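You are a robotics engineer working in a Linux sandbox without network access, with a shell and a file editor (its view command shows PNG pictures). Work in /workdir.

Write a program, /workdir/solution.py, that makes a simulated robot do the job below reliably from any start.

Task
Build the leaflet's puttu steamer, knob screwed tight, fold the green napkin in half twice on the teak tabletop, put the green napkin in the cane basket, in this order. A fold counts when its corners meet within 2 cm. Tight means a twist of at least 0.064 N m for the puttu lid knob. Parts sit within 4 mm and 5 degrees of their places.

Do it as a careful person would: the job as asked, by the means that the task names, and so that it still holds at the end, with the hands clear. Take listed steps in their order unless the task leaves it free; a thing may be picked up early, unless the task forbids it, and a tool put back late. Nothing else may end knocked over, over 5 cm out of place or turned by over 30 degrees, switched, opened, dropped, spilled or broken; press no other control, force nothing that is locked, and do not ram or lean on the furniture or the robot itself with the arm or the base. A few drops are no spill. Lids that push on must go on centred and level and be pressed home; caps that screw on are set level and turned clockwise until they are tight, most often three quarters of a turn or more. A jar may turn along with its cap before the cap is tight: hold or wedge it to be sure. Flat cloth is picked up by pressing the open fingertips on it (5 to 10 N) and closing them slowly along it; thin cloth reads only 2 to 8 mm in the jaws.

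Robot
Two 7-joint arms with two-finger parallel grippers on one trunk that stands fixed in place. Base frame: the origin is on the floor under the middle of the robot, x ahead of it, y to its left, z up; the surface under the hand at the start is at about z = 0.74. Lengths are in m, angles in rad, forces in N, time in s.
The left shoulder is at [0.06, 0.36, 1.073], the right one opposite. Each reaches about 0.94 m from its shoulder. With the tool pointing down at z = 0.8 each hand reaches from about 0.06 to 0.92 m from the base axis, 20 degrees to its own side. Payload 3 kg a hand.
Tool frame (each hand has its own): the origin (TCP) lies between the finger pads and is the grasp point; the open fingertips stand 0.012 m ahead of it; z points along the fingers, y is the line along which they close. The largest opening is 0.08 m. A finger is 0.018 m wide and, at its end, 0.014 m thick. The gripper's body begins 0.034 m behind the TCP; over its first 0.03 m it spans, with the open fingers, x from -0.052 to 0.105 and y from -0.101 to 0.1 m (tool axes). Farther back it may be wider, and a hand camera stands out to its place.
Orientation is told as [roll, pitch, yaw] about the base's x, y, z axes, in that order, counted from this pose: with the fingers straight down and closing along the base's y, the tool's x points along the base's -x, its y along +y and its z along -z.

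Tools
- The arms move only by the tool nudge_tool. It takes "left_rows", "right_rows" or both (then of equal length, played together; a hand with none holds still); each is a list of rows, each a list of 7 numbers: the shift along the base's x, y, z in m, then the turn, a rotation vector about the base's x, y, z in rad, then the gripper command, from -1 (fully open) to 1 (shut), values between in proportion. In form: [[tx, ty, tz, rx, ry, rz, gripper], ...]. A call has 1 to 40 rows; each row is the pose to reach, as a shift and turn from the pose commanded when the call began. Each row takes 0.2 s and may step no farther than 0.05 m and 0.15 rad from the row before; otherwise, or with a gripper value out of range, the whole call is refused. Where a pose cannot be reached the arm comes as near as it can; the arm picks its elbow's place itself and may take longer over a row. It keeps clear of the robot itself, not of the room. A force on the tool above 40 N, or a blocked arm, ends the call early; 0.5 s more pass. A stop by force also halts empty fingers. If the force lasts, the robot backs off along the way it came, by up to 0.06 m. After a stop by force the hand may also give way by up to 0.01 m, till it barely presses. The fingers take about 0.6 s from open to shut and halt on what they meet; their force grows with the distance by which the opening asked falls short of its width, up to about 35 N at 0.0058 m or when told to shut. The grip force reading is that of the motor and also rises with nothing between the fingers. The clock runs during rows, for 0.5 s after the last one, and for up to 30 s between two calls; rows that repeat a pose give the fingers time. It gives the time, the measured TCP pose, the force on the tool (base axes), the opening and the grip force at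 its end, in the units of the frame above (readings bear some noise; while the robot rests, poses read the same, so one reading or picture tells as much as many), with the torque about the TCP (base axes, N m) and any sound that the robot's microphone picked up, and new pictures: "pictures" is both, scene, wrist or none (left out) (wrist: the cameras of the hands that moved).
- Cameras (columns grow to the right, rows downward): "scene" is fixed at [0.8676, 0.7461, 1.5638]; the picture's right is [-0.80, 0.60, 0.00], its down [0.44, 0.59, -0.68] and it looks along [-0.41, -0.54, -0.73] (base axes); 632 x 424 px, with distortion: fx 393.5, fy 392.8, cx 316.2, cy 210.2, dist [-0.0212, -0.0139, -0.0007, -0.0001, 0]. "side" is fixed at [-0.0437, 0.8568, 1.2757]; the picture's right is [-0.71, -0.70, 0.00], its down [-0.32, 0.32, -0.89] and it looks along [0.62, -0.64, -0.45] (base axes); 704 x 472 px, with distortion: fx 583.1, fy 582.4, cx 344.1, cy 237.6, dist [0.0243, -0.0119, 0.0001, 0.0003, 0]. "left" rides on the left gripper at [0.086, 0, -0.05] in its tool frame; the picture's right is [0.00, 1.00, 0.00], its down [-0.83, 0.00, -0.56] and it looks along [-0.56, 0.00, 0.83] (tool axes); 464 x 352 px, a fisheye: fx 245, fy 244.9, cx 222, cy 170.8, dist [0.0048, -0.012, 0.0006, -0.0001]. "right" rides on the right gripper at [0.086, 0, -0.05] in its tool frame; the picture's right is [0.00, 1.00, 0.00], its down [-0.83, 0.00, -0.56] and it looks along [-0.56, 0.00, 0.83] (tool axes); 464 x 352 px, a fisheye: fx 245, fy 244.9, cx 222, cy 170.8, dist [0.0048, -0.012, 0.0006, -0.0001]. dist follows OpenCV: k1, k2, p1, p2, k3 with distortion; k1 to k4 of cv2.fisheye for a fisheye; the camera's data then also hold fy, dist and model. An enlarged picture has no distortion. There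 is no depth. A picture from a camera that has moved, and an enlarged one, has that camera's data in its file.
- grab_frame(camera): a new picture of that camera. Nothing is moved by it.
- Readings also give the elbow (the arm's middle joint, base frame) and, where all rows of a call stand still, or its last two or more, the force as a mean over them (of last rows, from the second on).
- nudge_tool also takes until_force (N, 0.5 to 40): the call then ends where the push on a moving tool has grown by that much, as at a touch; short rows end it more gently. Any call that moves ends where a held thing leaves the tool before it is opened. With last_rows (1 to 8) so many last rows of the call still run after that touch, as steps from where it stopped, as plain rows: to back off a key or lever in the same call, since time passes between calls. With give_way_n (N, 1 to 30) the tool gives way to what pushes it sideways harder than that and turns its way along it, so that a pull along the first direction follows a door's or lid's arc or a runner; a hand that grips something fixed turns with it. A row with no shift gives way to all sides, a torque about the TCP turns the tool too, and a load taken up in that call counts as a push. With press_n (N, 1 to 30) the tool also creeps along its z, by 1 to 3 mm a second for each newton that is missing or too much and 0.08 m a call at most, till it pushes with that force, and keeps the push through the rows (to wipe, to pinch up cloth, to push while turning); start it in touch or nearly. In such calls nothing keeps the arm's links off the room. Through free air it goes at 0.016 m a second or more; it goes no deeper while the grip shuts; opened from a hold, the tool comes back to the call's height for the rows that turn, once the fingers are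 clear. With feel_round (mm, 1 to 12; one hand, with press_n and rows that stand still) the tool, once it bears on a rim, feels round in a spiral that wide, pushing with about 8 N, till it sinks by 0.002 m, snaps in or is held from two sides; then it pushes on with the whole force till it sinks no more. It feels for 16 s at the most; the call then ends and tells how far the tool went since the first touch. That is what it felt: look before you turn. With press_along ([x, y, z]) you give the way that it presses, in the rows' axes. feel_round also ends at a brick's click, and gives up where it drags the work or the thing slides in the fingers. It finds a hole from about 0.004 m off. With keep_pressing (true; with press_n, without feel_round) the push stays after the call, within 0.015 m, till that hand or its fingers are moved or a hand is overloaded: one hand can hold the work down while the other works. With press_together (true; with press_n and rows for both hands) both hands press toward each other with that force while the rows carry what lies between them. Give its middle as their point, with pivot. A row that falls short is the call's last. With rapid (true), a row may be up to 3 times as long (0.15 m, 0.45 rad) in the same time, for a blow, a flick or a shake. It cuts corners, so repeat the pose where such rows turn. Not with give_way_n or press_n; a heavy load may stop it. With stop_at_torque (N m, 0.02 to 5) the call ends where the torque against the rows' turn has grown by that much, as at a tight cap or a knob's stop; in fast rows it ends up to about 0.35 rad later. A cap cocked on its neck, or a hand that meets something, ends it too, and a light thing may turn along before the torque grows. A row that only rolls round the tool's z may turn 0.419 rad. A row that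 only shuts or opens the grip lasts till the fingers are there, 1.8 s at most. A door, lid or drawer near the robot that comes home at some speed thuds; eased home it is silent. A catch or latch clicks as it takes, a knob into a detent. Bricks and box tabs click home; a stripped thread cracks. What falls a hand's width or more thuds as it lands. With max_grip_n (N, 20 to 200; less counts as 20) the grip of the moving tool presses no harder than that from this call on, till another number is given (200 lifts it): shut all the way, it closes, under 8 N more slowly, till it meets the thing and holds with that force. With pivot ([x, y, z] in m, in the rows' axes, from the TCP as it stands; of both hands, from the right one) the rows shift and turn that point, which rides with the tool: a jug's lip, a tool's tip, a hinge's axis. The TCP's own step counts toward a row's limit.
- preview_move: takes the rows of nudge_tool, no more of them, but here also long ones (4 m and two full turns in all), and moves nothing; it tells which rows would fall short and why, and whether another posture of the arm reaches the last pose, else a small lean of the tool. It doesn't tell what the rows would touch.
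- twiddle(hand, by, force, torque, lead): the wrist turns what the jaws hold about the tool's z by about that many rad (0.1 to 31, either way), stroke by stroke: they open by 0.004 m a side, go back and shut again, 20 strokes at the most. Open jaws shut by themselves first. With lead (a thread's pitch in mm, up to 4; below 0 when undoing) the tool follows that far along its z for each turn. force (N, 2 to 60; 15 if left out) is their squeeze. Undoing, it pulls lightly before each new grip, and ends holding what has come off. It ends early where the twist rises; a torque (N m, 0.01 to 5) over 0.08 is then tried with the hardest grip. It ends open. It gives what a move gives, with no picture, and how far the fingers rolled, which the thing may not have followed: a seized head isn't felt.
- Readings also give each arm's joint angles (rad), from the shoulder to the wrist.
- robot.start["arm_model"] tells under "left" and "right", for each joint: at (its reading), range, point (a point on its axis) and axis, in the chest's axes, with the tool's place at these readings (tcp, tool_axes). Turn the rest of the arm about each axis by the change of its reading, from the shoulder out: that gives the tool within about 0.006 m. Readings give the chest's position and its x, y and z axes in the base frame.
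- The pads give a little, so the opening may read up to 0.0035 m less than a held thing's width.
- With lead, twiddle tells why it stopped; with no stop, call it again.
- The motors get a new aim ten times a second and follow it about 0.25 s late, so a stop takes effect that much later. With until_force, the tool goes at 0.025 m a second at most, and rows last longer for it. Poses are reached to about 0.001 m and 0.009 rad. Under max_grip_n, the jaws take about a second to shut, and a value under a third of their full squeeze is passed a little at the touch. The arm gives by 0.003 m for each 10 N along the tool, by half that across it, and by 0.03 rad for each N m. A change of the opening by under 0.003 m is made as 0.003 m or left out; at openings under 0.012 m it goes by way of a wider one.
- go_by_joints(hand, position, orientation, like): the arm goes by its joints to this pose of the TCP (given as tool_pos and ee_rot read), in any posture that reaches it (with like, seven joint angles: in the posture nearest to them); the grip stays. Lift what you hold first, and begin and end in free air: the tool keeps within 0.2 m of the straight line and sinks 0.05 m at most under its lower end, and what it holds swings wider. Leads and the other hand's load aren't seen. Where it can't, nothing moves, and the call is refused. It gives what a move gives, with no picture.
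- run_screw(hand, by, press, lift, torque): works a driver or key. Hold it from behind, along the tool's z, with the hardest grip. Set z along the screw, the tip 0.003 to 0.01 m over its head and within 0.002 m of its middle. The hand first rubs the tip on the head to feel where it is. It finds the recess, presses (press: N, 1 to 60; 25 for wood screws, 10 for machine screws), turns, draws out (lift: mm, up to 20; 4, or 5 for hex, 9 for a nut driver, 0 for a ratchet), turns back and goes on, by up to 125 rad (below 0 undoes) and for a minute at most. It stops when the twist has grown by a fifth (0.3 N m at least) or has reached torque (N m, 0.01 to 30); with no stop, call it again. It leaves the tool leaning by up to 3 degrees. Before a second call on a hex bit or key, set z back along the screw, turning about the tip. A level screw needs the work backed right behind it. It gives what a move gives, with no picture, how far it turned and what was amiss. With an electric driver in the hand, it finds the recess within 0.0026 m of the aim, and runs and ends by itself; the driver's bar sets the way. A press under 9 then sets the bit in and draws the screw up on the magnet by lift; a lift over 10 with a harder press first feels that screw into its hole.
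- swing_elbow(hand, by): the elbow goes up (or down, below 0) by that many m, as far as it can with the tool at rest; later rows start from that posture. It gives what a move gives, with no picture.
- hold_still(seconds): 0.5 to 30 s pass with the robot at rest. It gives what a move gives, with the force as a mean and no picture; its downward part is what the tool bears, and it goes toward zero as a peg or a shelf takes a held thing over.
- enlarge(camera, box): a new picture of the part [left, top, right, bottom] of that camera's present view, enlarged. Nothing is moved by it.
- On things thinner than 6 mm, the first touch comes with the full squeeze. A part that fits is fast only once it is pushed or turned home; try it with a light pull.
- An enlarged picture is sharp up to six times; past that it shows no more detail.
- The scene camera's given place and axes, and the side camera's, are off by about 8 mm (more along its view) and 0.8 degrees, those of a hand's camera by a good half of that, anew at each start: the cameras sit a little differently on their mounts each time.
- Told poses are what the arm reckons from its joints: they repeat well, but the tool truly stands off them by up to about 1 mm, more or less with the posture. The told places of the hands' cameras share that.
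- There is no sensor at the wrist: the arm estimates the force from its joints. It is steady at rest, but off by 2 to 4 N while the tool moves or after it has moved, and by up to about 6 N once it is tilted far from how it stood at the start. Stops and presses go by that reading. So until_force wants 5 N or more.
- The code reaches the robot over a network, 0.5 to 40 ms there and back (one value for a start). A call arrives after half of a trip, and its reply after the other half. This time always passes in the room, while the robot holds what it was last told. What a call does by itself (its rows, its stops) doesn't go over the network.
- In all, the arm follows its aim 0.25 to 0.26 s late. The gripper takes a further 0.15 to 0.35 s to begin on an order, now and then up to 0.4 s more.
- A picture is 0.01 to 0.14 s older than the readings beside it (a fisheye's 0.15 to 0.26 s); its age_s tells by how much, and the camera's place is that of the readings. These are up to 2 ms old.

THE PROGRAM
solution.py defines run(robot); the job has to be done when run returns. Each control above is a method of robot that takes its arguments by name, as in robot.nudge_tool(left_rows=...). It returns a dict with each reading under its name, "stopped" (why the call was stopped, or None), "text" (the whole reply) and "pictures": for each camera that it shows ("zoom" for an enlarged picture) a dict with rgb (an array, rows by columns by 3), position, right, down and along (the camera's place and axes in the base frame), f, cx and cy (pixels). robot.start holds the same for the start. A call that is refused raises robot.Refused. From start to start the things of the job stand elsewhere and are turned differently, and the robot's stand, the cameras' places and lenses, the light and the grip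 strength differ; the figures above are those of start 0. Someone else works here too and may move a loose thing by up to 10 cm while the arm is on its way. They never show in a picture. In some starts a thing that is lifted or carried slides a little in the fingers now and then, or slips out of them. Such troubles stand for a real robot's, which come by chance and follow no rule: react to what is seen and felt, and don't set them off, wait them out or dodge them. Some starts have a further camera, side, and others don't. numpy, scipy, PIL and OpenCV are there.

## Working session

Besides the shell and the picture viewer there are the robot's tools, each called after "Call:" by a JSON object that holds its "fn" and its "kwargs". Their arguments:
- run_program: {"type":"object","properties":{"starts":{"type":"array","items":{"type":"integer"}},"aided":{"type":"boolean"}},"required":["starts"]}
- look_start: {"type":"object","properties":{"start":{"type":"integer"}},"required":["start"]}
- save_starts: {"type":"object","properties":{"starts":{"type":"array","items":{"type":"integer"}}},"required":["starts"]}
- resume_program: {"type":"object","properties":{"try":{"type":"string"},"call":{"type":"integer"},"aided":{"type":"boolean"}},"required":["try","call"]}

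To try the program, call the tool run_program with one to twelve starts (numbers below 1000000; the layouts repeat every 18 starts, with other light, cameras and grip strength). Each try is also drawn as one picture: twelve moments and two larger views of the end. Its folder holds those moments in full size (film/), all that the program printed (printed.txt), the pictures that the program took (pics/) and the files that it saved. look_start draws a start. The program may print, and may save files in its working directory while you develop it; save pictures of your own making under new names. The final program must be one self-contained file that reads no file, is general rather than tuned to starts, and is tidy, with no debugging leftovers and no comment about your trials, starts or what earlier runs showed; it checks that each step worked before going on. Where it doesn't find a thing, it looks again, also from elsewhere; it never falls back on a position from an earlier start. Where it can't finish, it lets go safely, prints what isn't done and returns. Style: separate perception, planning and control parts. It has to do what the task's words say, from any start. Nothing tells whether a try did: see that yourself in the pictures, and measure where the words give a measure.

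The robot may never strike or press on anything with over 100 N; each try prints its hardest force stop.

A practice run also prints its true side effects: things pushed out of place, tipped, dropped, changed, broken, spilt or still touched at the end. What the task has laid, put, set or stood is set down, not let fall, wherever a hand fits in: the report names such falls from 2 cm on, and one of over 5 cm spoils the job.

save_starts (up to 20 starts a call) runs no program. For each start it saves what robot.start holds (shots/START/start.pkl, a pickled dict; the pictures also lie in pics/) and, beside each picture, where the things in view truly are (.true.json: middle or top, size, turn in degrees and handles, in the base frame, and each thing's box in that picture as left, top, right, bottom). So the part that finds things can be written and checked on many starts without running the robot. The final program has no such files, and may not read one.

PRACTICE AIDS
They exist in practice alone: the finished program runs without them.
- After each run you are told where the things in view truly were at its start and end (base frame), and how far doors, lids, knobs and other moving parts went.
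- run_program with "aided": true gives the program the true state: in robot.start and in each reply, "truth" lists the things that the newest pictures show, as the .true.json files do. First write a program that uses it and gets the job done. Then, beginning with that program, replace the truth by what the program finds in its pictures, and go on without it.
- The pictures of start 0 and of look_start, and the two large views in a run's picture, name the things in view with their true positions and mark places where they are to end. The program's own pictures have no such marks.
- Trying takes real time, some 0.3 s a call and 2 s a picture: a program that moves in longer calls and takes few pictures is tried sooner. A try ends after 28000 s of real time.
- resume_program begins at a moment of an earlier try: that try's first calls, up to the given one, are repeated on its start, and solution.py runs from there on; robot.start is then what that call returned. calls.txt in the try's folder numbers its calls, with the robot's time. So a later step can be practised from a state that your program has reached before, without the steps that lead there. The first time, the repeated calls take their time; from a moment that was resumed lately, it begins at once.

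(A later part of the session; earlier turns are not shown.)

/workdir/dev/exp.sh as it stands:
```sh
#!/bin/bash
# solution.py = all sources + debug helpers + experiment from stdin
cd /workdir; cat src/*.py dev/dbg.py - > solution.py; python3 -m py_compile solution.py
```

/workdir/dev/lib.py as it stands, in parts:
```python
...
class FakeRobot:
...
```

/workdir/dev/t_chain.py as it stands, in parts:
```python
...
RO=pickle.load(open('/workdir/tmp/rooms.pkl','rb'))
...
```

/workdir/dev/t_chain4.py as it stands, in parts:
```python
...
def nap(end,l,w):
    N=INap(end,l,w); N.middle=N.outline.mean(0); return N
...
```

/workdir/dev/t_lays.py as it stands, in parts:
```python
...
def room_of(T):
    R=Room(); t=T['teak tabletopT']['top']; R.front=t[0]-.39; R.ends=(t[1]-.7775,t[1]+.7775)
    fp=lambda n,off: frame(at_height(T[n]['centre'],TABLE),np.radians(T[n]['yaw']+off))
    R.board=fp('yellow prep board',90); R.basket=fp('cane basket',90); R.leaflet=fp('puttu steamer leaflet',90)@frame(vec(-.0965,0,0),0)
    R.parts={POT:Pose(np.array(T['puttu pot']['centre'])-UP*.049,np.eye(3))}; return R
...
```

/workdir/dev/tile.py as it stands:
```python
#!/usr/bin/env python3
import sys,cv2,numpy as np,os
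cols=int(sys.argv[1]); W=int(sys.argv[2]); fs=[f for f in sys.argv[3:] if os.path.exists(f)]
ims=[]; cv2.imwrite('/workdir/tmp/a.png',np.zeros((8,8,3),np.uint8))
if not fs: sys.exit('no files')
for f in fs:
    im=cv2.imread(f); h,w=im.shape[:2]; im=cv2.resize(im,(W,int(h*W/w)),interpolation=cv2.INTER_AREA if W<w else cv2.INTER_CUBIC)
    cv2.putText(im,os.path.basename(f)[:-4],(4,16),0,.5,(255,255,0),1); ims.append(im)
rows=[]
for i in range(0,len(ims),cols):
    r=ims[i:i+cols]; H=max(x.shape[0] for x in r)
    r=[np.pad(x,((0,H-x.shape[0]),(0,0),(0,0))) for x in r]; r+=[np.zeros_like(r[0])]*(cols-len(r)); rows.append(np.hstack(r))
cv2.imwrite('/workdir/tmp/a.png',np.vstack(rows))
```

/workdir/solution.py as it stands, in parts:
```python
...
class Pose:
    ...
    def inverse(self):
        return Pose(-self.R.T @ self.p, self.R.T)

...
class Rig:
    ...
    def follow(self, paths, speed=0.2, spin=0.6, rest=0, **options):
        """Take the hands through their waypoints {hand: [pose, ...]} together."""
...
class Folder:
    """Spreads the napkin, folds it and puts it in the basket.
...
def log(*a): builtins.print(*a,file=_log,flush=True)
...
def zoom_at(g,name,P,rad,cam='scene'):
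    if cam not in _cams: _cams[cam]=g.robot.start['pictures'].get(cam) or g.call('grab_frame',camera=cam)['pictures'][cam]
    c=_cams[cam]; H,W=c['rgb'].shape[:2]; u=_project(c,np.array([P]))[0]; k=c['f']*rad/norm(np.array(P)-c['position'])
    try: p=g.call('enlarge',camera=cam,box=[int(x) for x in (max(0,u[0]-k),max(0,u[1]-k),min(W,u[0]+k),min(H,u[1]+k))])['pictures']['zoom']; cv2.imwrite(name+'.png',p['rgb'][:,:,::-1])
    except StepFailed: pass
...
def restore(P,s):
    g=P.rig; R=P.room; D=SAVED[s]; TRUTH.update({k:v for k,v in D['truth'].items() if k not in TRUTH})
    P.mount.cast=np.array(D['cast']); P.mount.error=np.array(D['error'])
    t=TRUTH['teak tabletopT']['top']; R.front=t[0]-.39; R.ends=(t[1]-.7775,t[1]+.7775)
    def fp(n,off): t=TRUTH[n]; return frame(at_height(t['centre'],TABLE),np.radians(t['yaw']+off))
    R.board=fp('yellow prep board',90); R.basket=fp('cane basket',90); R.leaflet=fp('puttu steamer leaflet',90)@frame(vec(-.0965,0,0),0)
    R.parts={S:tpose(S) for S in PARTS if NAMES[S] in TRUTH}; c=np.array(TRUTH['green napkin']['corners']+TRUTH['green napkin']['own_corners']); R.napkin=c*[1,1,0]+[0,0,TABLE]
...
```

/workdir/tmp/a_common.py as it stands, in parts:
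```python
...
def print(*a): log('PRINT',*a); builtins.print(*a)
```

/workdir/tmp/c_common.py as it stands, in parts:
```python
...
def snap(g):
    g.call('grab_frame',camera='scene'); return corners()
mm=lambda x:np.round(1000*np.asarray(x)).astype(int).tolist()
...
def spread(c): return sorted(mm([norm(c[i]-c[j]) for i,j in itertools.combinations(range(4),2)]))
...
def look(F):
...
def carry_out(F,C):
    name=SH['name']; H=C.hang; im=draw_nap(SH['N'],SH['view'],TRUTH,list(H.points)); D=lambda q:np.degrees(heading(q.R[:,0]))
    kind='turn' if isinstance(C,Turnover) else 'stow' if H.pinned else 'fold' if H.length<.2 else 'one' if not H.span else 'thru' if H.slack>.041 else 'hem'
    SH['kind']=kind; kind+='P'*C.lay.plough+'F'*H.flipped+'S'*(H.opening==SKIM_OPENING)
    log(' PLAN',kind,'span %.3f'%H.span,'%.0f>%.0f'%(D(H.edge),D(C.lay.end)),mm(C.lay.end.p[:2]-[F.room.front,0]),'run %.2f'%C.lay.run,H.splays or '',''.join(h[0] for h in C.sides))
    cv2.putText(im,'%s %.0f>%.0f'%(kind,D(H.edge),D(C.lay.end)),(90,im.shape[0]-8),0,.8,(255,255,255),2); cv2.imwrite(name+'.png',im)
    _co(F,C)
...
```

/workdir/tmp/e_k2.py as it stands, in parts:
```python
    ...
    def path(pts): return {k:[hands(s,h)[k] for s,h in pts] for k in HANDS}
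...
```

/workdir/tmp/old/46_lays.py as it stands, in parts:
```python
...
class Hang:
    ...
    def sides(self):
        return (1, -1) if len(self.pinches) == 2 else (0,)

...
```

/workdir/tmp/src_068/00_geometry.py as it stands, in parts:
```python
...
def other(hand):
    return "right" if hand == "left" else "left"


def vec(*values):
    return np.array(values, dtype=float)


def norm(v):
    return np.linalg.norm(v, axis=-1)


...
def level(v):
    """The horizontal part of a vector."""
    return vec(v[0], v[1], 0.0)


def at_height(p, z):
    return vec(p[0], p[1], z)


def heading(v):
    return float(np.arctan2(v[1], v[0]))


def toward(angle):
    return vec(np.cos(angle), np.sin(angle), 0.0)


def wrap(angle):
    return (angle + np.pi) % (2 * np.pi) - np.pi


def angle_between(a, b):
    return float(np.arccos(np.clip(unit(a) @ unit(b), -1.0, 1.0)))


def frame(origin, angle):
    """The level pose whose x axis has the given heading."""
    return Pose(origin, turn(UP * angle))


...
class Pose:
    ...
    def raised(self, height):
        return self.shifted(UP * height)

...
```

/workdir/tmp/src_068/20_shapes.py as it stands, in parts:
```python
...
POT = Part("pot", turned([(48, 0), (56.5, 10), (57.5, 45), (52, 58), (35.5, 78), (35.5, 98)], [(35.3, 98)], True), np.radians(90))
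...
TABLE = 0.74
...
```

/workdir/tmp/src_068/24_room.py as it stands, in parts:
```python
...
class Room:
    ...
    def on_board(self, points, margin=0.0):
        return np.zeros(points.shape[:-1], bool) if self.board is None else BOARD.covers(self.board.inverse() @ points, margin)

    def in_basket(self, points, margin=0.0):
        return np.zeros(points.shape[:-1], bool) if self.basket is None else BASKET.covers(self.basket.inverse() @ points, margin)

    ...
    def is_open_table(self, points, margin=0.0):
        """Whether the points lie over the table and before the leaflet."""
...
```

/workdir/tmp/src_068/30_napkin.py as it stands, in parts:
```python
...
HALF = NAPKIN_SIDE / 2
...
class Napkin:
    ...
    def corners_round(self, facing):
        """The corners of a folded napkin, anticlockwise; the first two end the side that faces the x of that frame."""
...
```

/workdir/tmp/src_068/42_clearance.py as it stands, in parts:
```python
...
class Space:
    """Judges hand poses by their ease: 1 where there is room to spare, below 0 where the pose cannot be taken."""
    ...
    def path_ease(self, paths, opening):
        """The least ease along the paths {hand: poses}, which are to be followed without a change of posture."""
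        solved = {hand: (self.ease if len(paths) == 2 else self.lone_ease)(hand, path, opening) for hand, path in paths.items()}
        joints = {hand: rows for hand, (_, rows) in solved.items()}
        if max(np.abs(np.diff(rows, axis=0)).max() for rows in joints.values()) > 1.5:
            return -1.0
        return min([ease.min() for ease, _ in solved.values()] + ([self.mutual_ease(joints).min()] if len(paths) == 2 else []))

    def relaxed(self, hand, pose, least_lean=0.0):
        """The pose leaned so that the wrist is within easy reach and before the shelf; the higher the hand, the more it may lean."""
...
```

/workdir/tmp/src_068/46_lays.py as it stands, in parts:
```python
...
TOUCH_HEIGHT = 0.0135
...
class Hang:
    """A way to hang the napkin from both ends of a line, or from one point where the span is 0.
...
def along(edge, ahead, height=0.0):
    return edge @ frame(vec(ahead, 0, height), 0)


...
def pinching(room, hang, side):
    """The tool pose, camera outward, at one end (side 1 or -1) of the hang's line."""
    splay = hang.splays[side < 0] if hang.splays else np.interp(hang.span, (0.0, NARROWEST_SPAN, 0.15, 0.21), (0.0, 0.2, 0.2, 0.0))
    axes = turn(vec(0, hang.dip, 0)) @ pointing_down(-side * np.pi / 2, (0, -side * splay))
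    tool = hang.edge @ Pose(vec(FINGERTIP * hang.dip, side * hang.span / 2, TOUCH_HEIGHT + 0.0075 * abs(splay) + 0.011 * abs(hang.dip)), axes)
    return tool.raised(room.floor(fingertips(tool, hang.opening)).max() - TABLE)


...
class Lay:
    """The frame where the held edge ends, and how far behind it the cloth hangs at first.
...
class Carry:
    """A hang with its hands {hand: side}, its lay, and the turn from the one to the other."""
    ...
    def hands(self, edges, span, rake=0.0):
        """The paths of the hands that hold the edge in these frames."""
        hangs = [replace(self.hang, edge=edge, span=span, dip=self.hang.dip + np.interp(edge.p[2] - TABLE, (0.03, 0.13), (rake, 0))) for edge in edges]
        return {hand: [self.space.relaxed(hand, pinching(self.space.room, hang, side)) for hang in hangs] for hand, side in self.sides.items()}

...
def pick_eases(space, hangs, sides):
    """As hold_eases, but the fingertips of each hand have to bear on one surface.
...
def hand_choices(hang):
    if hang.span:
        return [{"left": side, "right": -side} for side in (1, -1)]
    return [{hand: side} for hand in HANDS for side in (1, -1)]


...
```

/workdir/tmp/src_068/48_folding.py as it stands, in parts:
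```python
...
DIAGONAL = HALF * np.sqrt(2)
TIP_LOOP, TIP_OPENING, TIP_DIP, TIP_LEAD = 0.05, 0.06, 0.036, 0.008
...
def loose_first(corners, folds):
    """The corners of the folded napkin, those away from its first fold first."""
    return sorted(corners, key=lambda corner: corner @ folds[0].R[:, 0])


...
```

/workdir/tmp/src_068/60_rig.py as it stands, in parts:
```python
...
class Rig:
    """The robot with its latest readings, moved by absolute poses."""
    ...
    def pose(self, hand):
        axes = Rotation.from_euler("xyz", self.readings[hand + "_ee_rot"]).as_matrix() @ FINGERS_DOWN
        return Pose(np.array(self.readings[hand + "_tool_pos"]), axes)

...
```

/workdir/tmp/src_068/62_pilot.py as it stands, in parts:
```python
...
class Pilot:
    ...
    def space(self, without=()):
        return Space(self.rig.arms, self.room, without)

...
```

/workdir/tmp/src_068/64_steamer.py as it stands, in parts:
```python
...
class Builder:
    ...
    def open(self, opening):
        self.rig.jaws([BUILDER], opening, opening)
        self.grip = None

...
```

View /workdir/tmp/a.png

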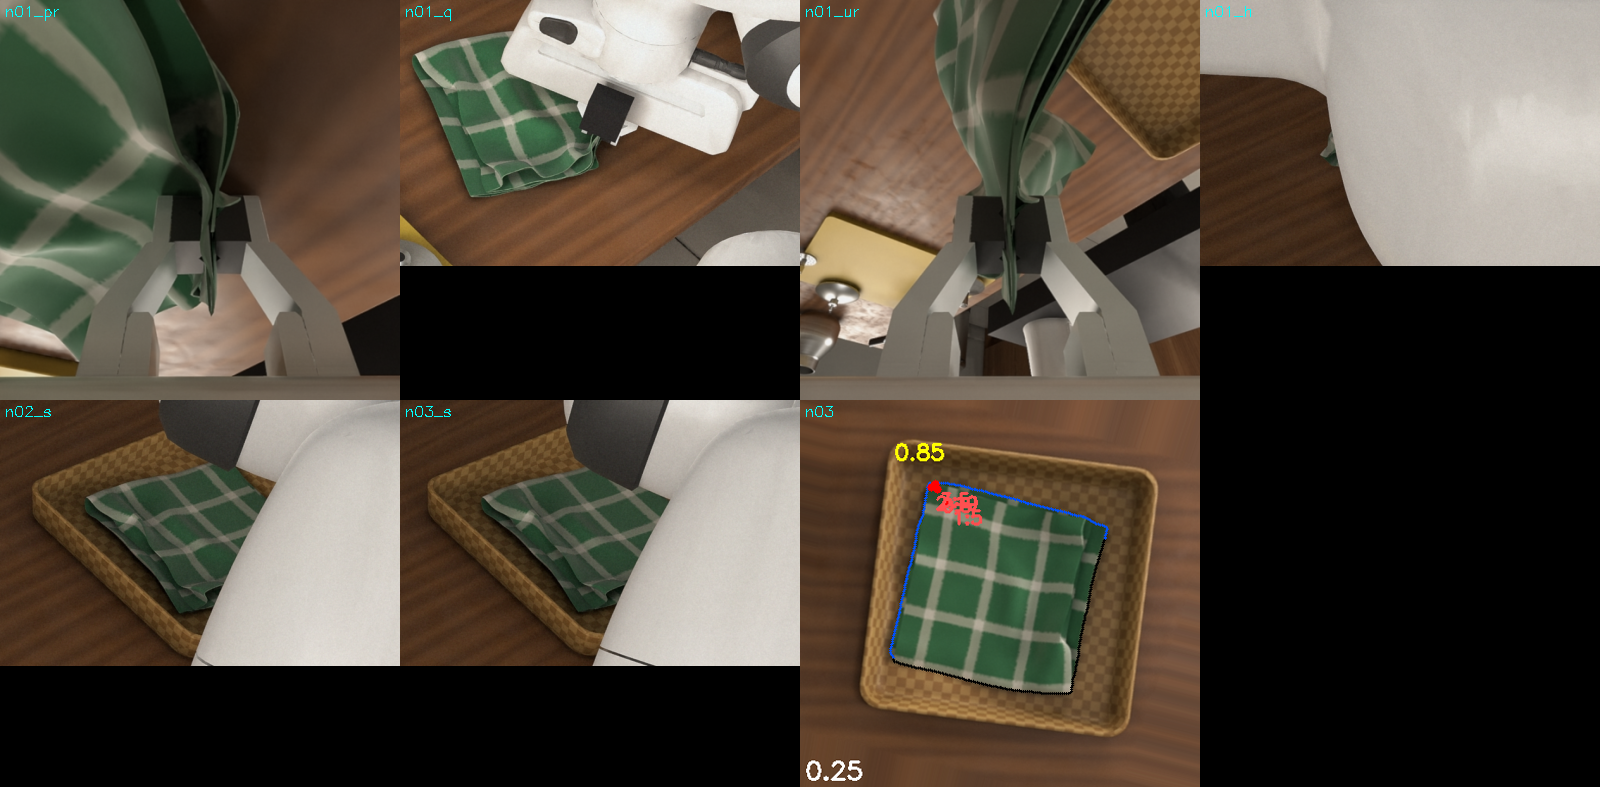

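```bash
cd /workdir; sed -n 1,105p src/24_room.py; sed -n 1,119p src/00_geometry.py | grep -E "^def |^class |    def "
```

```text
# ---------------------------------------------------------------------------
# Perception: the table and what stands on it
# ---------------------------------------------------------------------------

@dataclass
class Room:
    """The table's front edge (x), its ends (y), and where the things on it are. Walls rise at its back and its right end."""
    front: float = 0.24
    ends: tuple = (-0.56, 1.0)
    board: Pose = None
    basket: Pose = None
    leaflet: Pose = None
    napkin: np.ndarray = field(default_factory=lambda: np.empty((0, 3)))
    parts: dict = field(default_factory=dict)

    def on_board(self, points, margin=0.0):
        return np.zeros(points.shape[:-1], bool) if self.board is None else BOARD.covers(self.board.inverse() @ points, margin)

    def in_basket(self, points, margin=0.0):
        return np.zeros(points.shape[:-1], bool) if self.basket is None else BASKET.covers(self.basket.inverse() @ points, margin)

    def floor(self, points):
        """The height of what a thing would stand on."""
        return TABLE + BOARD.size[2] * self.on_board(points) + BASKET_FLOOR * self.in_basket(points)

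    def near_board_edge(self, point, distance):
        return bool(self.on_board(point, distance) and not self.on_board(point, -distance))

    def rise(self, point):
        return point[2] - self.floor(point)

    def to_walls(self, points):
        """The distance to the nearest of the walls and the shelf."""
        x, y, z = np.moveaxis(points, -1, 0)
        return np.min([self.front + TABLE_DEPTH - x, y - self.ends[0], np.maximum(self.front + SHELF_SETBACK - x, SHELF_UNDERSIDE - z)], axis=0)

    def leaflet_points(self):
        x, y = (grid.ravel() for grid in np.meshgrid(np.linspace(0, 1, 45), np.linspace(-0.5, 0.5, 36)))
        return self.leaflet @ np.c_[LEAFLET_DEPTH * x, LEAFLET_WIDTH * y, LEAFLET_HEIGHT * (1 - np.abs(2 * x - 1))]

    def obstacles(self, without=()):
        """Points on everything that stands up from the table."""
        clouds = [pose @ part.surface for part, pose in self.parts.items() if part not in without] + [np.empty((0, 3))]
        if self.basket is not None:
            clouds.append(self.basket @ subdivided(BASKET.corners, 0.006)[0])
        if self.leaflet is not None:
            clouds.append(self.leaflet_points())
        return np.concatenate(clouds)

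    def is_open_table(self, points, margin=0.0):
        """Whether the points lie over the table and before the leaflet."""
        inside = (points[..., 0] > self.front + margin) & (points[..., 1] > self.ends[0] + margin) & (points[..., 1] < self.ends[1] - margin)
        if self.leaflet is None:
            return inside
        local = self.leaflet.inverse() @ points
        return inside & ((local[..., 0] < -margin) | (np.abs(local[..., 1]) > LEAFLET_WIDTH / 2 + margin))


def colour_cast(view):
    """How far the camera shows the teak, which fills most of the picture, off its true colour."""
    colours = view.raw_colours[(view.hidden == 0) & (view.raw_colours[..., WARMTH] > LEAST_WARMTH)]
    return (np.median(colours, axis=0) - TEAK) * (0, 1, 1)


def whole_table(view, height=TABLE):
    return Plan(view, (0.1, -1.0), (1.1, 1.1), height, 0.002)


def find_slab(slab, view, least, most):
    """The pose of the board or the basket: the patch of warm colour with a yellowness between least and most."""
    plan = whole_table(view, TABLE + slab.size[2])
    yellowness = cv2.GaussianBlur(plan.yellowness, (0, 0), 1.5)
    mask = plan.seen & (plan.warmth > LEAST_WARMTH) & (least < yellowness) & (yellowness < most)
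    mask = largest_patch(plan.morph(plan.morph(mask, cv2.MORPH_OPEN, 0.014), cv2.MORPH_CLOSE, 0.02))
    if mask.sum() * plan.step ** 2 < 0.35 * slab.size[0] * slab.size[1]:
        raise StepFailed(f"the {slab.name} is not in sight")
    pose = bounding_rectangle(plan.outline(mask))[0]
    return fit({slab: Pose(at_height(pose.p, TABLE), pose.R)}, [view], (0.03, 0.02, 0.012, 0.008, 0.005))[slab]


def find_board(view):
    return find_slab(BOARD, view, 0.34, 2.0)


def find_basket(view):
    return find_slab(BASKET, view, 0.09, 0.34)


def find_leaflet(plan, front, ends):
    """The middle of the leaflet's front foot, with x toward its back."""
    x, y = plan.grid[..., 0], plan.grid[..., 1]
    pale = plan.seen & (plan.warmth < LEAST_WARMTH) & (plan.yellowness < 0.2)
    pale &= (x > front + 0.3) & (x < front + 0.7) & (y > ends[0]) & (y < ends[1] - 0.02)
    mask = largest_patch(plan.morph(pale, cv2.MORPH_OPEN, 0.03))
    if mask.sum() * plan.step ** 2 < 0.012:
        return None
    hull = cv2.convexHull((1000 * plan.outline(mask)[:, :2]).astype(np.float32))
    corners = np.pad(cv2.approxPolyDP(hull, 8, True)[:, 0] / 1000, ((0, 0), (0, 1)), constant_values=TABLE)
    feet = [(a, b) for a, b in zip(corners, np.roll(corners, 1, axis=0)) if unit(b - a)[1] > 0.9]
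    if not feet:
        return None
    first, last = max(feet, key=lambda foot: norm(foot[1] - foot[0]))
    foot = Pose(first, turn(UP * (heading(last - first) - np.pi / 2)))
    local = foot.inverse() @ plan.grid[plan.morph(pale, cv2.MORPH_OPEN, 0.006) & plan.morph(mask, cv2.MORPH_DILATE, 0.06)]
    ends = local[local[:, 0] < 0.012, 1]
class StepFailed(Exception):
def other(hand):
def vec(*values):
def norm(v):
def unit(v):
def level(v):
def at_height(p, z):
def heading(v):
def toward(angle):
def wrap(angle):
def angle_between(a, b):
def frame(origin, angle):
def turn(rotation_vector):
def turn_vector(matrix):
def pointing_down(yaw=0.0, lean=(0.0, 0.0)):
class Pose:
    def __matmul__(self, local):
    def inverse(self):
    def shifted(self, shift):
    def raised(self, height):
    def nudged(self, change):
    def blend(self, goal, share):
    def axis(self):
```

```bash
cd /workdir; cat > tmp/tow.py <<'EOF'
TOW_STEP, TRAIL, MOST_SWERVE = 0.025, 0.13, 1.1
TOW_HEIGHTS = (0.035, 0.08)


@dataclass(frozen=True, eq=False)
class Tow(Carry):
    """A carry that drags the napkin behind the hand along a track of level frames, so that its layers stay flat on each other."""
    track: tuple = ()

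    @property
    def hoist(self):
        return self.hands([along(self.held, 0.005, TOW_HEIGHTS[0] - TOUCH_HEIGHT)], 0.0)

    def descent(self, span):
        """Low over the table, higher where the napkin has to climb the basket's rim."""
        places = np.array([edge.p for edge in self.track])
        to_go = TOW_STEP * np.arange(len(places))[::-1]
        rim = to_go[np.flatnonzero(~self.space.room.in_basket(places))[-1]]
        heights = np.interp(to_go, (0, 0.07, rim + 0.02, rim + 0.12), (0.035, TOW_HEIGHTS[1] - 0.01, *TOW_HEIGHTS[::-1]))
        edges = [edge.raised(height - TOUCH_HEIGHT) for edge, height in zip(self.track, heights)] + [self.lay.end.raised(0.004)]
        (hand, side), = self.sides.items()
        return {hand: [self.space.relaxed(hand, pinching(self.space.room, replace(self.hang, edge=edge), side), lean)
                       for edge, lean in zip(edges, np.interp(np.r_[to_go, 0], (0.05, 0.2), (0, 0.35)))]}


def tow_track(start, goals):
    """The frames that the held corner passes as it heads for one goal after the other; the napkin trails along their x."""
    track = [start]
    for goal in goals:
        for _ in range(30):
            p, way = track[-1].p, track[-1].R[:, 0]
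            if norm(goal - p) < TOW_STEP * (0.5 if goal is goals[-1] else 2.5):
                break
            swerve = np.clip(wrap(heading(goal - p) - heading(way)), -MOST_SWERVE, MOST_SWERVE)
            step = min(TOW_STEP, norm(goal - p)) * toward(heading(way) + swerve)
            track.append(frame(p + step, heading(TRAIL * way + step)))
    return track[1:]


def track_merit(room, track, end):
    """A good track is short and free, ends in line with that frame, and brings the napkin's edges to the rim at a slant."""
    edges = np.linspace((TIP_LOOP, 0, 0), [(TIP_LOOP - DIAGONAL / 2, way * DIAGONAL / 2, 0) for way in (1, -1)], 4)
    points = np.array([edge @ edges for edge in track])
    over_rim = room.in_basket(points, 0.004)
    snags = (over_rim[1:, 1:] & ~over_rim[:-1, :-1]).sum()
    askew = angle_between(track[-1].R[:, 0], end.R[:, 0])
    bumps = sum((norm(level(points - pose.p)) < 0.08).sum() for pose in room.parts.values())
    hindrances = 0.1 * (~room.is_open_table(points)).sum() + 0.03 * room.on_board(points[:, -1]).sum() + 0.5 * snags + bumps
    return -TOW_STEP * len(track) - 8 * max(askew - 0.08, 0) - 100 * norm(track[-1].p - end.p) - hindrances


def plan_towing(space, hangs):
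    room, start = space.room, Carry(space, hangs[0], {}).held
    ends = [along(room.basket @ frame(np.zeros(3), angle), DIAGONAL / 2 - TIP_LOOP + TIP_LEAD) for angle in np.pi * np.arange(0.25, 2, 0.5)]
    detours = [[room.basket.p + vec(x, y, 0)] for x in np.arange(-0.15, 0.36, 0.05) for y in np.arange(0.15, 0.46, 0.06)] + [[]]
    tracks = [(end, tow_track(start, [*detour, along(end, -run).p, end.p])) for end in ends if end.R[1, 0] < 0 for detour in detours for run in (0.16, 0.23, 0.3)]
    merits = np.array([track_merit(room, track, end) for end, track in tracks])
    takes = [(hang, sides) for hang in hangs for sides in hand_choices(hang) if pick_eases(space, [hang], sides)[0] > 0.1]
    for i in np.argsort(-merits)[:20]:
        track = tracks[i][1]
        tows = [Tow(space, hang, sides, Lay(track[-1], 0.0), track=track) for hang, sides in takes[:4]]
        eases = [space.path_ease({hand: tow.hoist[hand] + path for hand, path in tow.descent(0.0).items()}, 0.0) for tow in tows]
        if merits[i] > -3 and max(eases, default=0) > 0.1:
            DBG[:] = [round(merits[i], 2), np.round(eases, 2), int(np.flatnonzero(np.argsort(-merits) == i)[0]), round(angle_between(track[-1].R[:, 0], tracks[i][0].R[:, 0]), 2)]
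            return tows[np.argmax(np.clip(eases, None, 0.6))]
    DBG[:] = [np.round(np.sort(merits)[-3:], 2), len(takes)]
    return None
DBG = []

def tip_hangs_of(napkin, folds):
    corners = napkin.corners_round(folds[1])
    closed, loose = loose_first(corners[:2], folds)[1], loose_first(corners[2:], folds)[0]
    edge = along(frame(at_height(closed, TABLE), heading(closed - loose)), TIP_OPENING / 2 - TIP_LOOP)
    return [Hang(edge, 0.0, DIAGONAL - TIP_LOOP, DIAGONAL, opening=TIP_OPENING, dip=TIP_DIP, splays=(splay, splay), pinned=True) for splay in (0.0, 0.15, -0.15, 0.3, -0.3)]
EOF
cat > tmp/t_tow.py <<'EOF'
exec(open('/workdir/dev/t_chain4.py').read().split("def one(k):\n    T=RO")[0])
exec(open('/workdir/tmp/tow.py').read())
F1={0:(-112,.22,-.08,-23),1:(82,.23,.22,-8),2:(90,.22,.2,0),3:(98,.22,.21,8),4:(-112,.23,0,-22),5:(98,.21,.24,-172),6:(-112,.22,-.08,-23),7:(98,.21,.31,-172),8:(82,.22,.23,-8),9:(90,.22,.2,0),10:(82,.23,.31,-8),11:(90,.19,.27,0),12:(-120,.23,0,-30),13:(-98,.21,-.02,-8),14:(90,.22,.27,180),15:(90,.25,.28,0),16:(-105,.23,-.05,-15),17:(-105,.21,.02,-15)}
def one(k):
    T=RO[k]; R=room_of(T); arms=Rig(FakeRobot(0)).arms
    R.parts={POT:Pose(at_height(R.board.p+vec(.0,.25,0),TABLE),np.eye(3))}; S=Space(arms,R)
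    a,x,y,b=F1[k]; f1=frame(vec(R.front+x,y,TABLE),np.radians(a)); f2=frame(f1@vec(.02-HALF/2,0,0),np.radians(b)); folds=[f1,f2]
    N=nap(along(f2,-.02),HALF,HALF-.002); t=time.time(); C=plan_towing(S,tip_hangs_of(N,folds))
    im=np.full((400,400,3),255,np.uint8); I=lambda p:np.round(np.stack([(.55-np.asarray(p)[...,1])*380,(1.1-np.asarray(p)[...,0])*380],-1)).astype(np.int32)
    sq=lambda w,h:np.array([(w,h,0),(w,-h,0),(-w,-h,0),(-w,h,0)])
    cv2.polylines(im,[I(R.basket@sq(.125,.125)),I(R.board@sq(.17,.13)),I([(R.front,1,0),(R.front,-1,0)])],True,(0,100,200)); cv2.polylines(im,[I(N.outline)],True,(0,160,0),2)
    if C:
        for e in C.track[::-3]: cv2.polylines(im,[I(e@np.array([(.05,0,0),(-.077,.127,0),(-.205,0,0),(-.077,-.127,0)]))],True,(180,180,180))
        cv2.polylines(im,[I([e.p for e in C.track])],False,(255,0,0),2)
    cv2.imwrite('/workdir/tmp/tow%02d.png'%k,im)
    return '%d %s %s %.0fs'%(k,C and (C.sides,C.hang.splays,len(C.track)),DBG,time.time()-t)
import multiprocessing as mp
for r in mp.Pool(2).imap(one,[int(a) for a in sys.argv[1:]] or sorted(RO)): print(r,flush=True)
EOF
time python tmp/t_tow.py; python dev/tile.py 6 270 tmp/tow??.png
```

```text
multiprocessing.pool.RemoteTraceback: 
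"""
Traceback (most recent call last):
  File "/workdir/tmp/t_tow.py", line 8, in one
    N=nap(along(f2,-.02),HALF,HALF-.002); t=time.time(); C=plan_towing(S,tip_hangs_of(N,folds))
                                                           ~~~~~~~~~~~^^^^^^^^^^^^^^^^^^^^^^^^^
  File "<string>", line 57, in plan_towing
  File "<string>", line 47, in track_merit
  File "<string>", line 47, in <genexpr>
  File "<string>", line 48, in level
  File "<string>", line 34, in vec
ValueError: setting an array element with a sequence. The requested array has an inhomogeneous shape after 1 dimensions. The detected shape was (3,) + inhomogeneous part.
"""

The above exception was the direct cause of the following exception:

Traceback (most recent call last):
  File "/workdir/tmp/t_tow.py", line 18, in <module>
    for r in mp.Pool(2).imap(one,[int(a) for a in sys.argv[1:]] or sorted(RO)): print(r,flush=True)
             ~~~~~~~~~~~~~~~^^^^^^^^^^^^^^^^^^^^^^^^^^^^^^^^^^^^^^^^^^^^^^^^^^
ValueError: setting an array element with a sequence. The requested array has an inhomogeneous shape after 1 dimensions. The detected shape was (3,) + inhomogeneous part.

real	0m1.371s
user	0m1.650s
sys	0m0.223s
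no files
```

View /workdir/tmp/a.png

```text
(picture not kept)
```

```bash
cd /workdir; sed -i 's/norm(level(points - pose.p))/norm((points - pose.p)[..., :2])/' tmp/tow.py; time python tmp/t_tow.py; python dev/tile.py 6 270 tmp/tow??.png
```

```text
0 ({'right': -1}, (0.0, 0.0), 40) [np.float64(-1.0), array([-0.46, -0.46, -1.  ,  0.67]), 0, 0.05] 1s
1 ({'left': 1}, (0.0, 0.0), 40) [np.float64(-1.53), array([ 1.  , -1.  , -0.95,  0.53]), 0, 0.15] 1s
2 ({'left': 1}, (0.0, 0.0), 34) [np.float64(-1.68), array([ 0.54, -1.  , -0.31, -0.23]), 2, 0.12] 1s
3 ({'right': -1}, (0.0, 0.0), 35) [np.float64(-0.88), array([-0.33, -1.  , -1.  ,  1.  ]), 0, 0.0] 1s
4 ({'left': 1}, (0.0, 0.0), 23) [np.float64(-0.82), array([ 0.67,  0.67, -0.13,  0.66]), 0, 0.11] 1s
5 None [array([-1.58, -1.58, -1.08]), 14] 3s
6 ({'right': -1}, (0.0, 0.0), 40) [np.float64(-1.59), array([-0.21, -1.  , -1.  ,  1.  ]), 2, 0.09] 1s
7 ({'left': -1}, (0.0, 0.0), 22) [np.float64(-2.51), array([-1.  ,  1.  , -1.  ,  0.67]), 0, 0.26] 1s
8 ({'left': 1}, (0.0, 0.0), 31) [np.float64(-0.78), array([ 1.  , -1.  , -0.31,  0.44]), 0, 0.08] 1s
9 ({'left': 1}, (0.0, 0.0), 31) [np.float64(-0.88), array([ 1.  , -1.  ,  0.78, -0.21]), 0, 0.08] 1s
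10 ({'left': 1}, (0.0, 0.0), 31) [np.float64(-1.27), array([1.  , 0.42, 0.96, 0.94]), 3, 0.11] 1s
11 ({'left': 1}, (0.0, 0.0), 38) [np.float64(-1.95), array([ 0.74, -1.  , -0.89, -0.41]), 4, 0.07] 2s
12 ({'right': -1}, (0.0, 0.0), 30) [np.float64(-0.75), array([-0.22, -0.22, -0.32,  0.59]), 0, 0.07] 1s
13 ({'left': 1}, (0.0, 0.0), 40) [np.float64(-1.0), array([ 0.58, -1.  , -1.  ,  0.06]), 0, 0.07] 1s
14 None [array([-1.27, -1.27, -1.27]), 14] 4s
15 ({'left': 1}, (0.0, 0.0), 26) [np.float64(-1.15), array([ 1.  , -1.  ,  1.  ,  0.45]), 0, 0.05] 1s
16 ({'right': -1}, (0.0, 0.0), 32) [np.float64(-1.8), array([ 0.56, -0.34, -1.  ,  1.  ]), 2, 0.02] 1s
17 ({'left': 1}, (0.0, 0.0), 38) [np.float64(-0.95), array([ 1.  , -0.26, -1.  ,  0.35]), 0, 0.02] 1s
real	0m12.985s
user	0m24.989s
sys	0m0.226s
```

View /workdir/tmp/a.png

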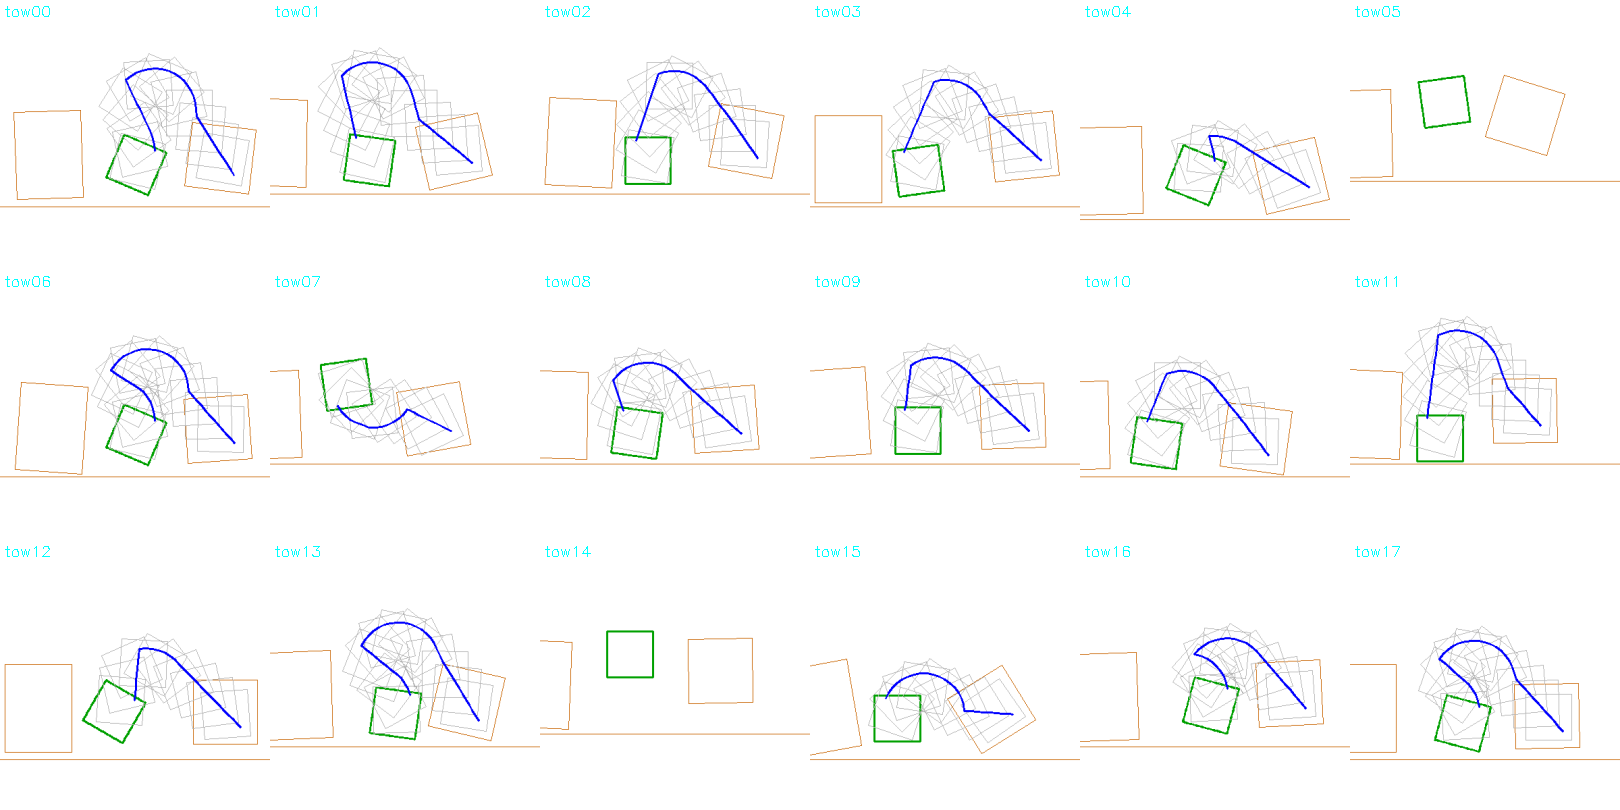

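```bash
cd /workdir; cat > tmp/e_r3.py <<'EOF'
REF={}
def st(F,tag,fr=None):
    c=snap(F.rig); fr=fr or REF['f']; q=fr.inverse()@c
    log(tag,*['(%d,%d,%d)'%tuple(mm(x)) for x in q],'d',spread(c),'#%d'%F.rig.ncall,'real %.0f'%(time.time()-T0))
_pin2=Folder.pinch
def pin2(F,C):
    REF['f']=along(C.held,-C.hang.length); st(F,'  before'); _pin2(F,C); st(F,'  pinched')
Folder.pinch=pin2
def low2(F,C,D):
    (h,path),=D.items(); n=len(path); cuts=[*range(0,n-16,8),*range(n-16,n,4),n]
    for k,(a,b) in enumerate(itertools.pairwise(cuts)):
        F.rig.follow({h:path[a:b]},speed=.12,go_on=True); e=C.track[min(b-1,len(C.track)-1)]
        st(F,'  at %d'%b,along(e,-C.hang.length)); zoom_at(F.rig,'tow%02d'%b,along(e,-.08).p,.2)
    REF['f']=along(C.lay.end,-C.hang.length)
Folder.lower=low2
@guarded
def run(P):
    restore(P,0); g=P.rig; R=P.room; F=Folder(P); c=snap(g); N=F.look()
    F.folds=[frame(N.middle,np.radians(75)),frame(N.middle,np.radians(-14.5))]; F.margins=[.03]*3
    C=plan_towing(P.space(),tip_hangs_of(N,F.folds)); log(DBG); F.carry_out(C); st(F,'  free')
    F.folds=[C.lay.end@C.hang.edge.inverse()@f for f in F.folds]; N=F.look()
EOF
cat tmp/tow.py tmp/sv234.py tmp/c_common.py tmp/e_r3.py | dev/exp.sh; python dev/lint.py solution.py | grep UNDEF
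```

```text
(no output)
```

Call:
{"fn": "resume_program", "kwargs": {"try": "066_start234", "call": 177, "aided": true}}

```text
start 234: the program ran to its end; ended at 365 s after 47 calls; force stops 0; side effects: none; picture: runs/070_start234/film.png
truly, at the start (base frame, m): puttu pot middle [0.541, 0.308, 0.799], turned -25.0 degrees; steam nozzle middle [0.374, 0.277, 0.772], turned 92.0 degrees; sieve disc middle [0.659, 0.395, 0.764], turned 101.0 degrees; puttu cup lid middle [0.564, 0.476, 0.77], turned -167.0 degrees; puttu cup middle [0.405, 0.494, 0.781], turned 59.0 degrees; puttu lid knob middle [0.397, 0.352, 0.759], turned -100.0 degrees; green napkin middle [0.493, -0.022, 0.764], its own corners [[0.524, -0.028, 0.741], [0.47, 0.064, 0.741], [0.427, 0.028, 0.757], [0.575, -0.16, 0.754]], 18% lying open; teak tabletop top [0.685, 0.003, 0.74], turned -90.0 degrees; cane basket top [0.485, -0.308, 0.745], turned -98.0 degrees; yellow prep board middle [0.497, 0.361, 0.745], turned -88.0 degrees; cane basket middle [0.485, -0.308, 0.757], turned -98.0 degrees; puttu steamer leaflet middle [0.845, 0.402, 0.873], turned -75.0 degrees
truly, at the end (base frame, m): puttu pot middle [0.541, 0.691, 0.789], turned -25.0 degrees; steam nozzle middle [0.374, 0.277, 0.772], turned 92.0 degrees; sieve disc middle [0.659, 0.395, 0.764], turned 101.0 degrees; puttu cup lid middle [0.564, 0.476, 0.77], turned -167.0 degrees; puttu cup middle [0.405, 0.494, 0.781], turned 59.0 degrees; puttu lid knob middle [0.397, 0.352, 0.759], turned -100.0 degrees; green napkin middle [0.477, -0.3, 0.748], its own corners [[0.567, -0.222, 0.749], [0.566, -0.221, 0.746], [0.559, -0.222, 0.759], [0.569, -0.222, 0.75]], 25% lying open; teak tabletop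 top [0.685, 0.003, 0.74], turned -90.0 degrees; cane basket top [0.485, -0.308, 0.745], turned -98.0 degrees; cane basket middle [0.485, -0.308, 0.757], turned -98.0 degrees
```

```bash
cd /workdir; grep -v "^  #" runs/070_start234/log.txt | cut -c1-170; cd runs/070_start234; python ../../dev/tile.py 5 320 tow*.png n02_s.png n02.png
```

```text
LOOK n01 0.25 f0 0 [183, 181]  #5 t322 real 5
[np.float64(-0.87), array([-0.16, -1.  ,  1.  , -0.41]), 0, 0.08]
 PLAN stow span 0.000 26>-138 [122, -359] run 0.00 (0.0, 0.0) r
  before (8,2,4) (13,5,1) (17,-4,17) (8,3,7) d [3, 7, 8, 16, 17, 19] #9 real 16
  pinch [0.0054] z [0.2] 3 [14] [[9.8, 0.02]] [0.03] #14
  pinched (8,3,4) (12,6,1) (17,-4,17) (8,5,7) d [3, 6, 8, 16, 17, 19] #15 real 47
  at 8 (10,9,4) (14,12,1) (18,1,17) (9,10,7) d [3, 6, 8, 16, 17, 20] #18 real 72
  at 16 (4,27,4) (9,30,1) (13,19,17) (5,29,7) d [4, 6, 7, 16, 17, 20] #22 real 92
  at 19 (5,23,4) (9,26,1) (13,14,17) (5,25,7) d [4, 6, 7, 17, 18, 21] #25 real 103
  at 23 (25,5,4) (29,9,1) (34,-3,17) (25,7,7) d [4, 6, 8, 17, 18, 21] #28 real 117
  at 27 (7,-2,1) (11,2,1) (9,-4,7) (5,0,2) d [3, 6, 7, 7, 8, 8] #31 real 128
  at 31 (31,6,36) (32,3,35) (35,4,42) (28,6,40) d [2, 5, 6, 7, 7, 8] #34 real 143
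  at 35 (-3,-3,9) (-3,-4,6) (3,-8,19) (-5,-2,10) d [2, 3, 5, 13, 13, 15] #37 real 155
  free (1,-3,9) (1,-4,6) (7,-8,19) (0,-1,10) d [2, 3, 5, 13, 13, 15] #42 real 170
LOOK n02 0.25 f2 1 [184, 181] d [2, 3, 5, 13, 13, 15] z [8, 5, 18, 9] #47 t365 real 185
   back [4, -2] true 0(2,4,3) 1(3,3,0) 2(10,4,13) 3(0,4,4) xy 10 3d 15
end t 365.0 real 185
```

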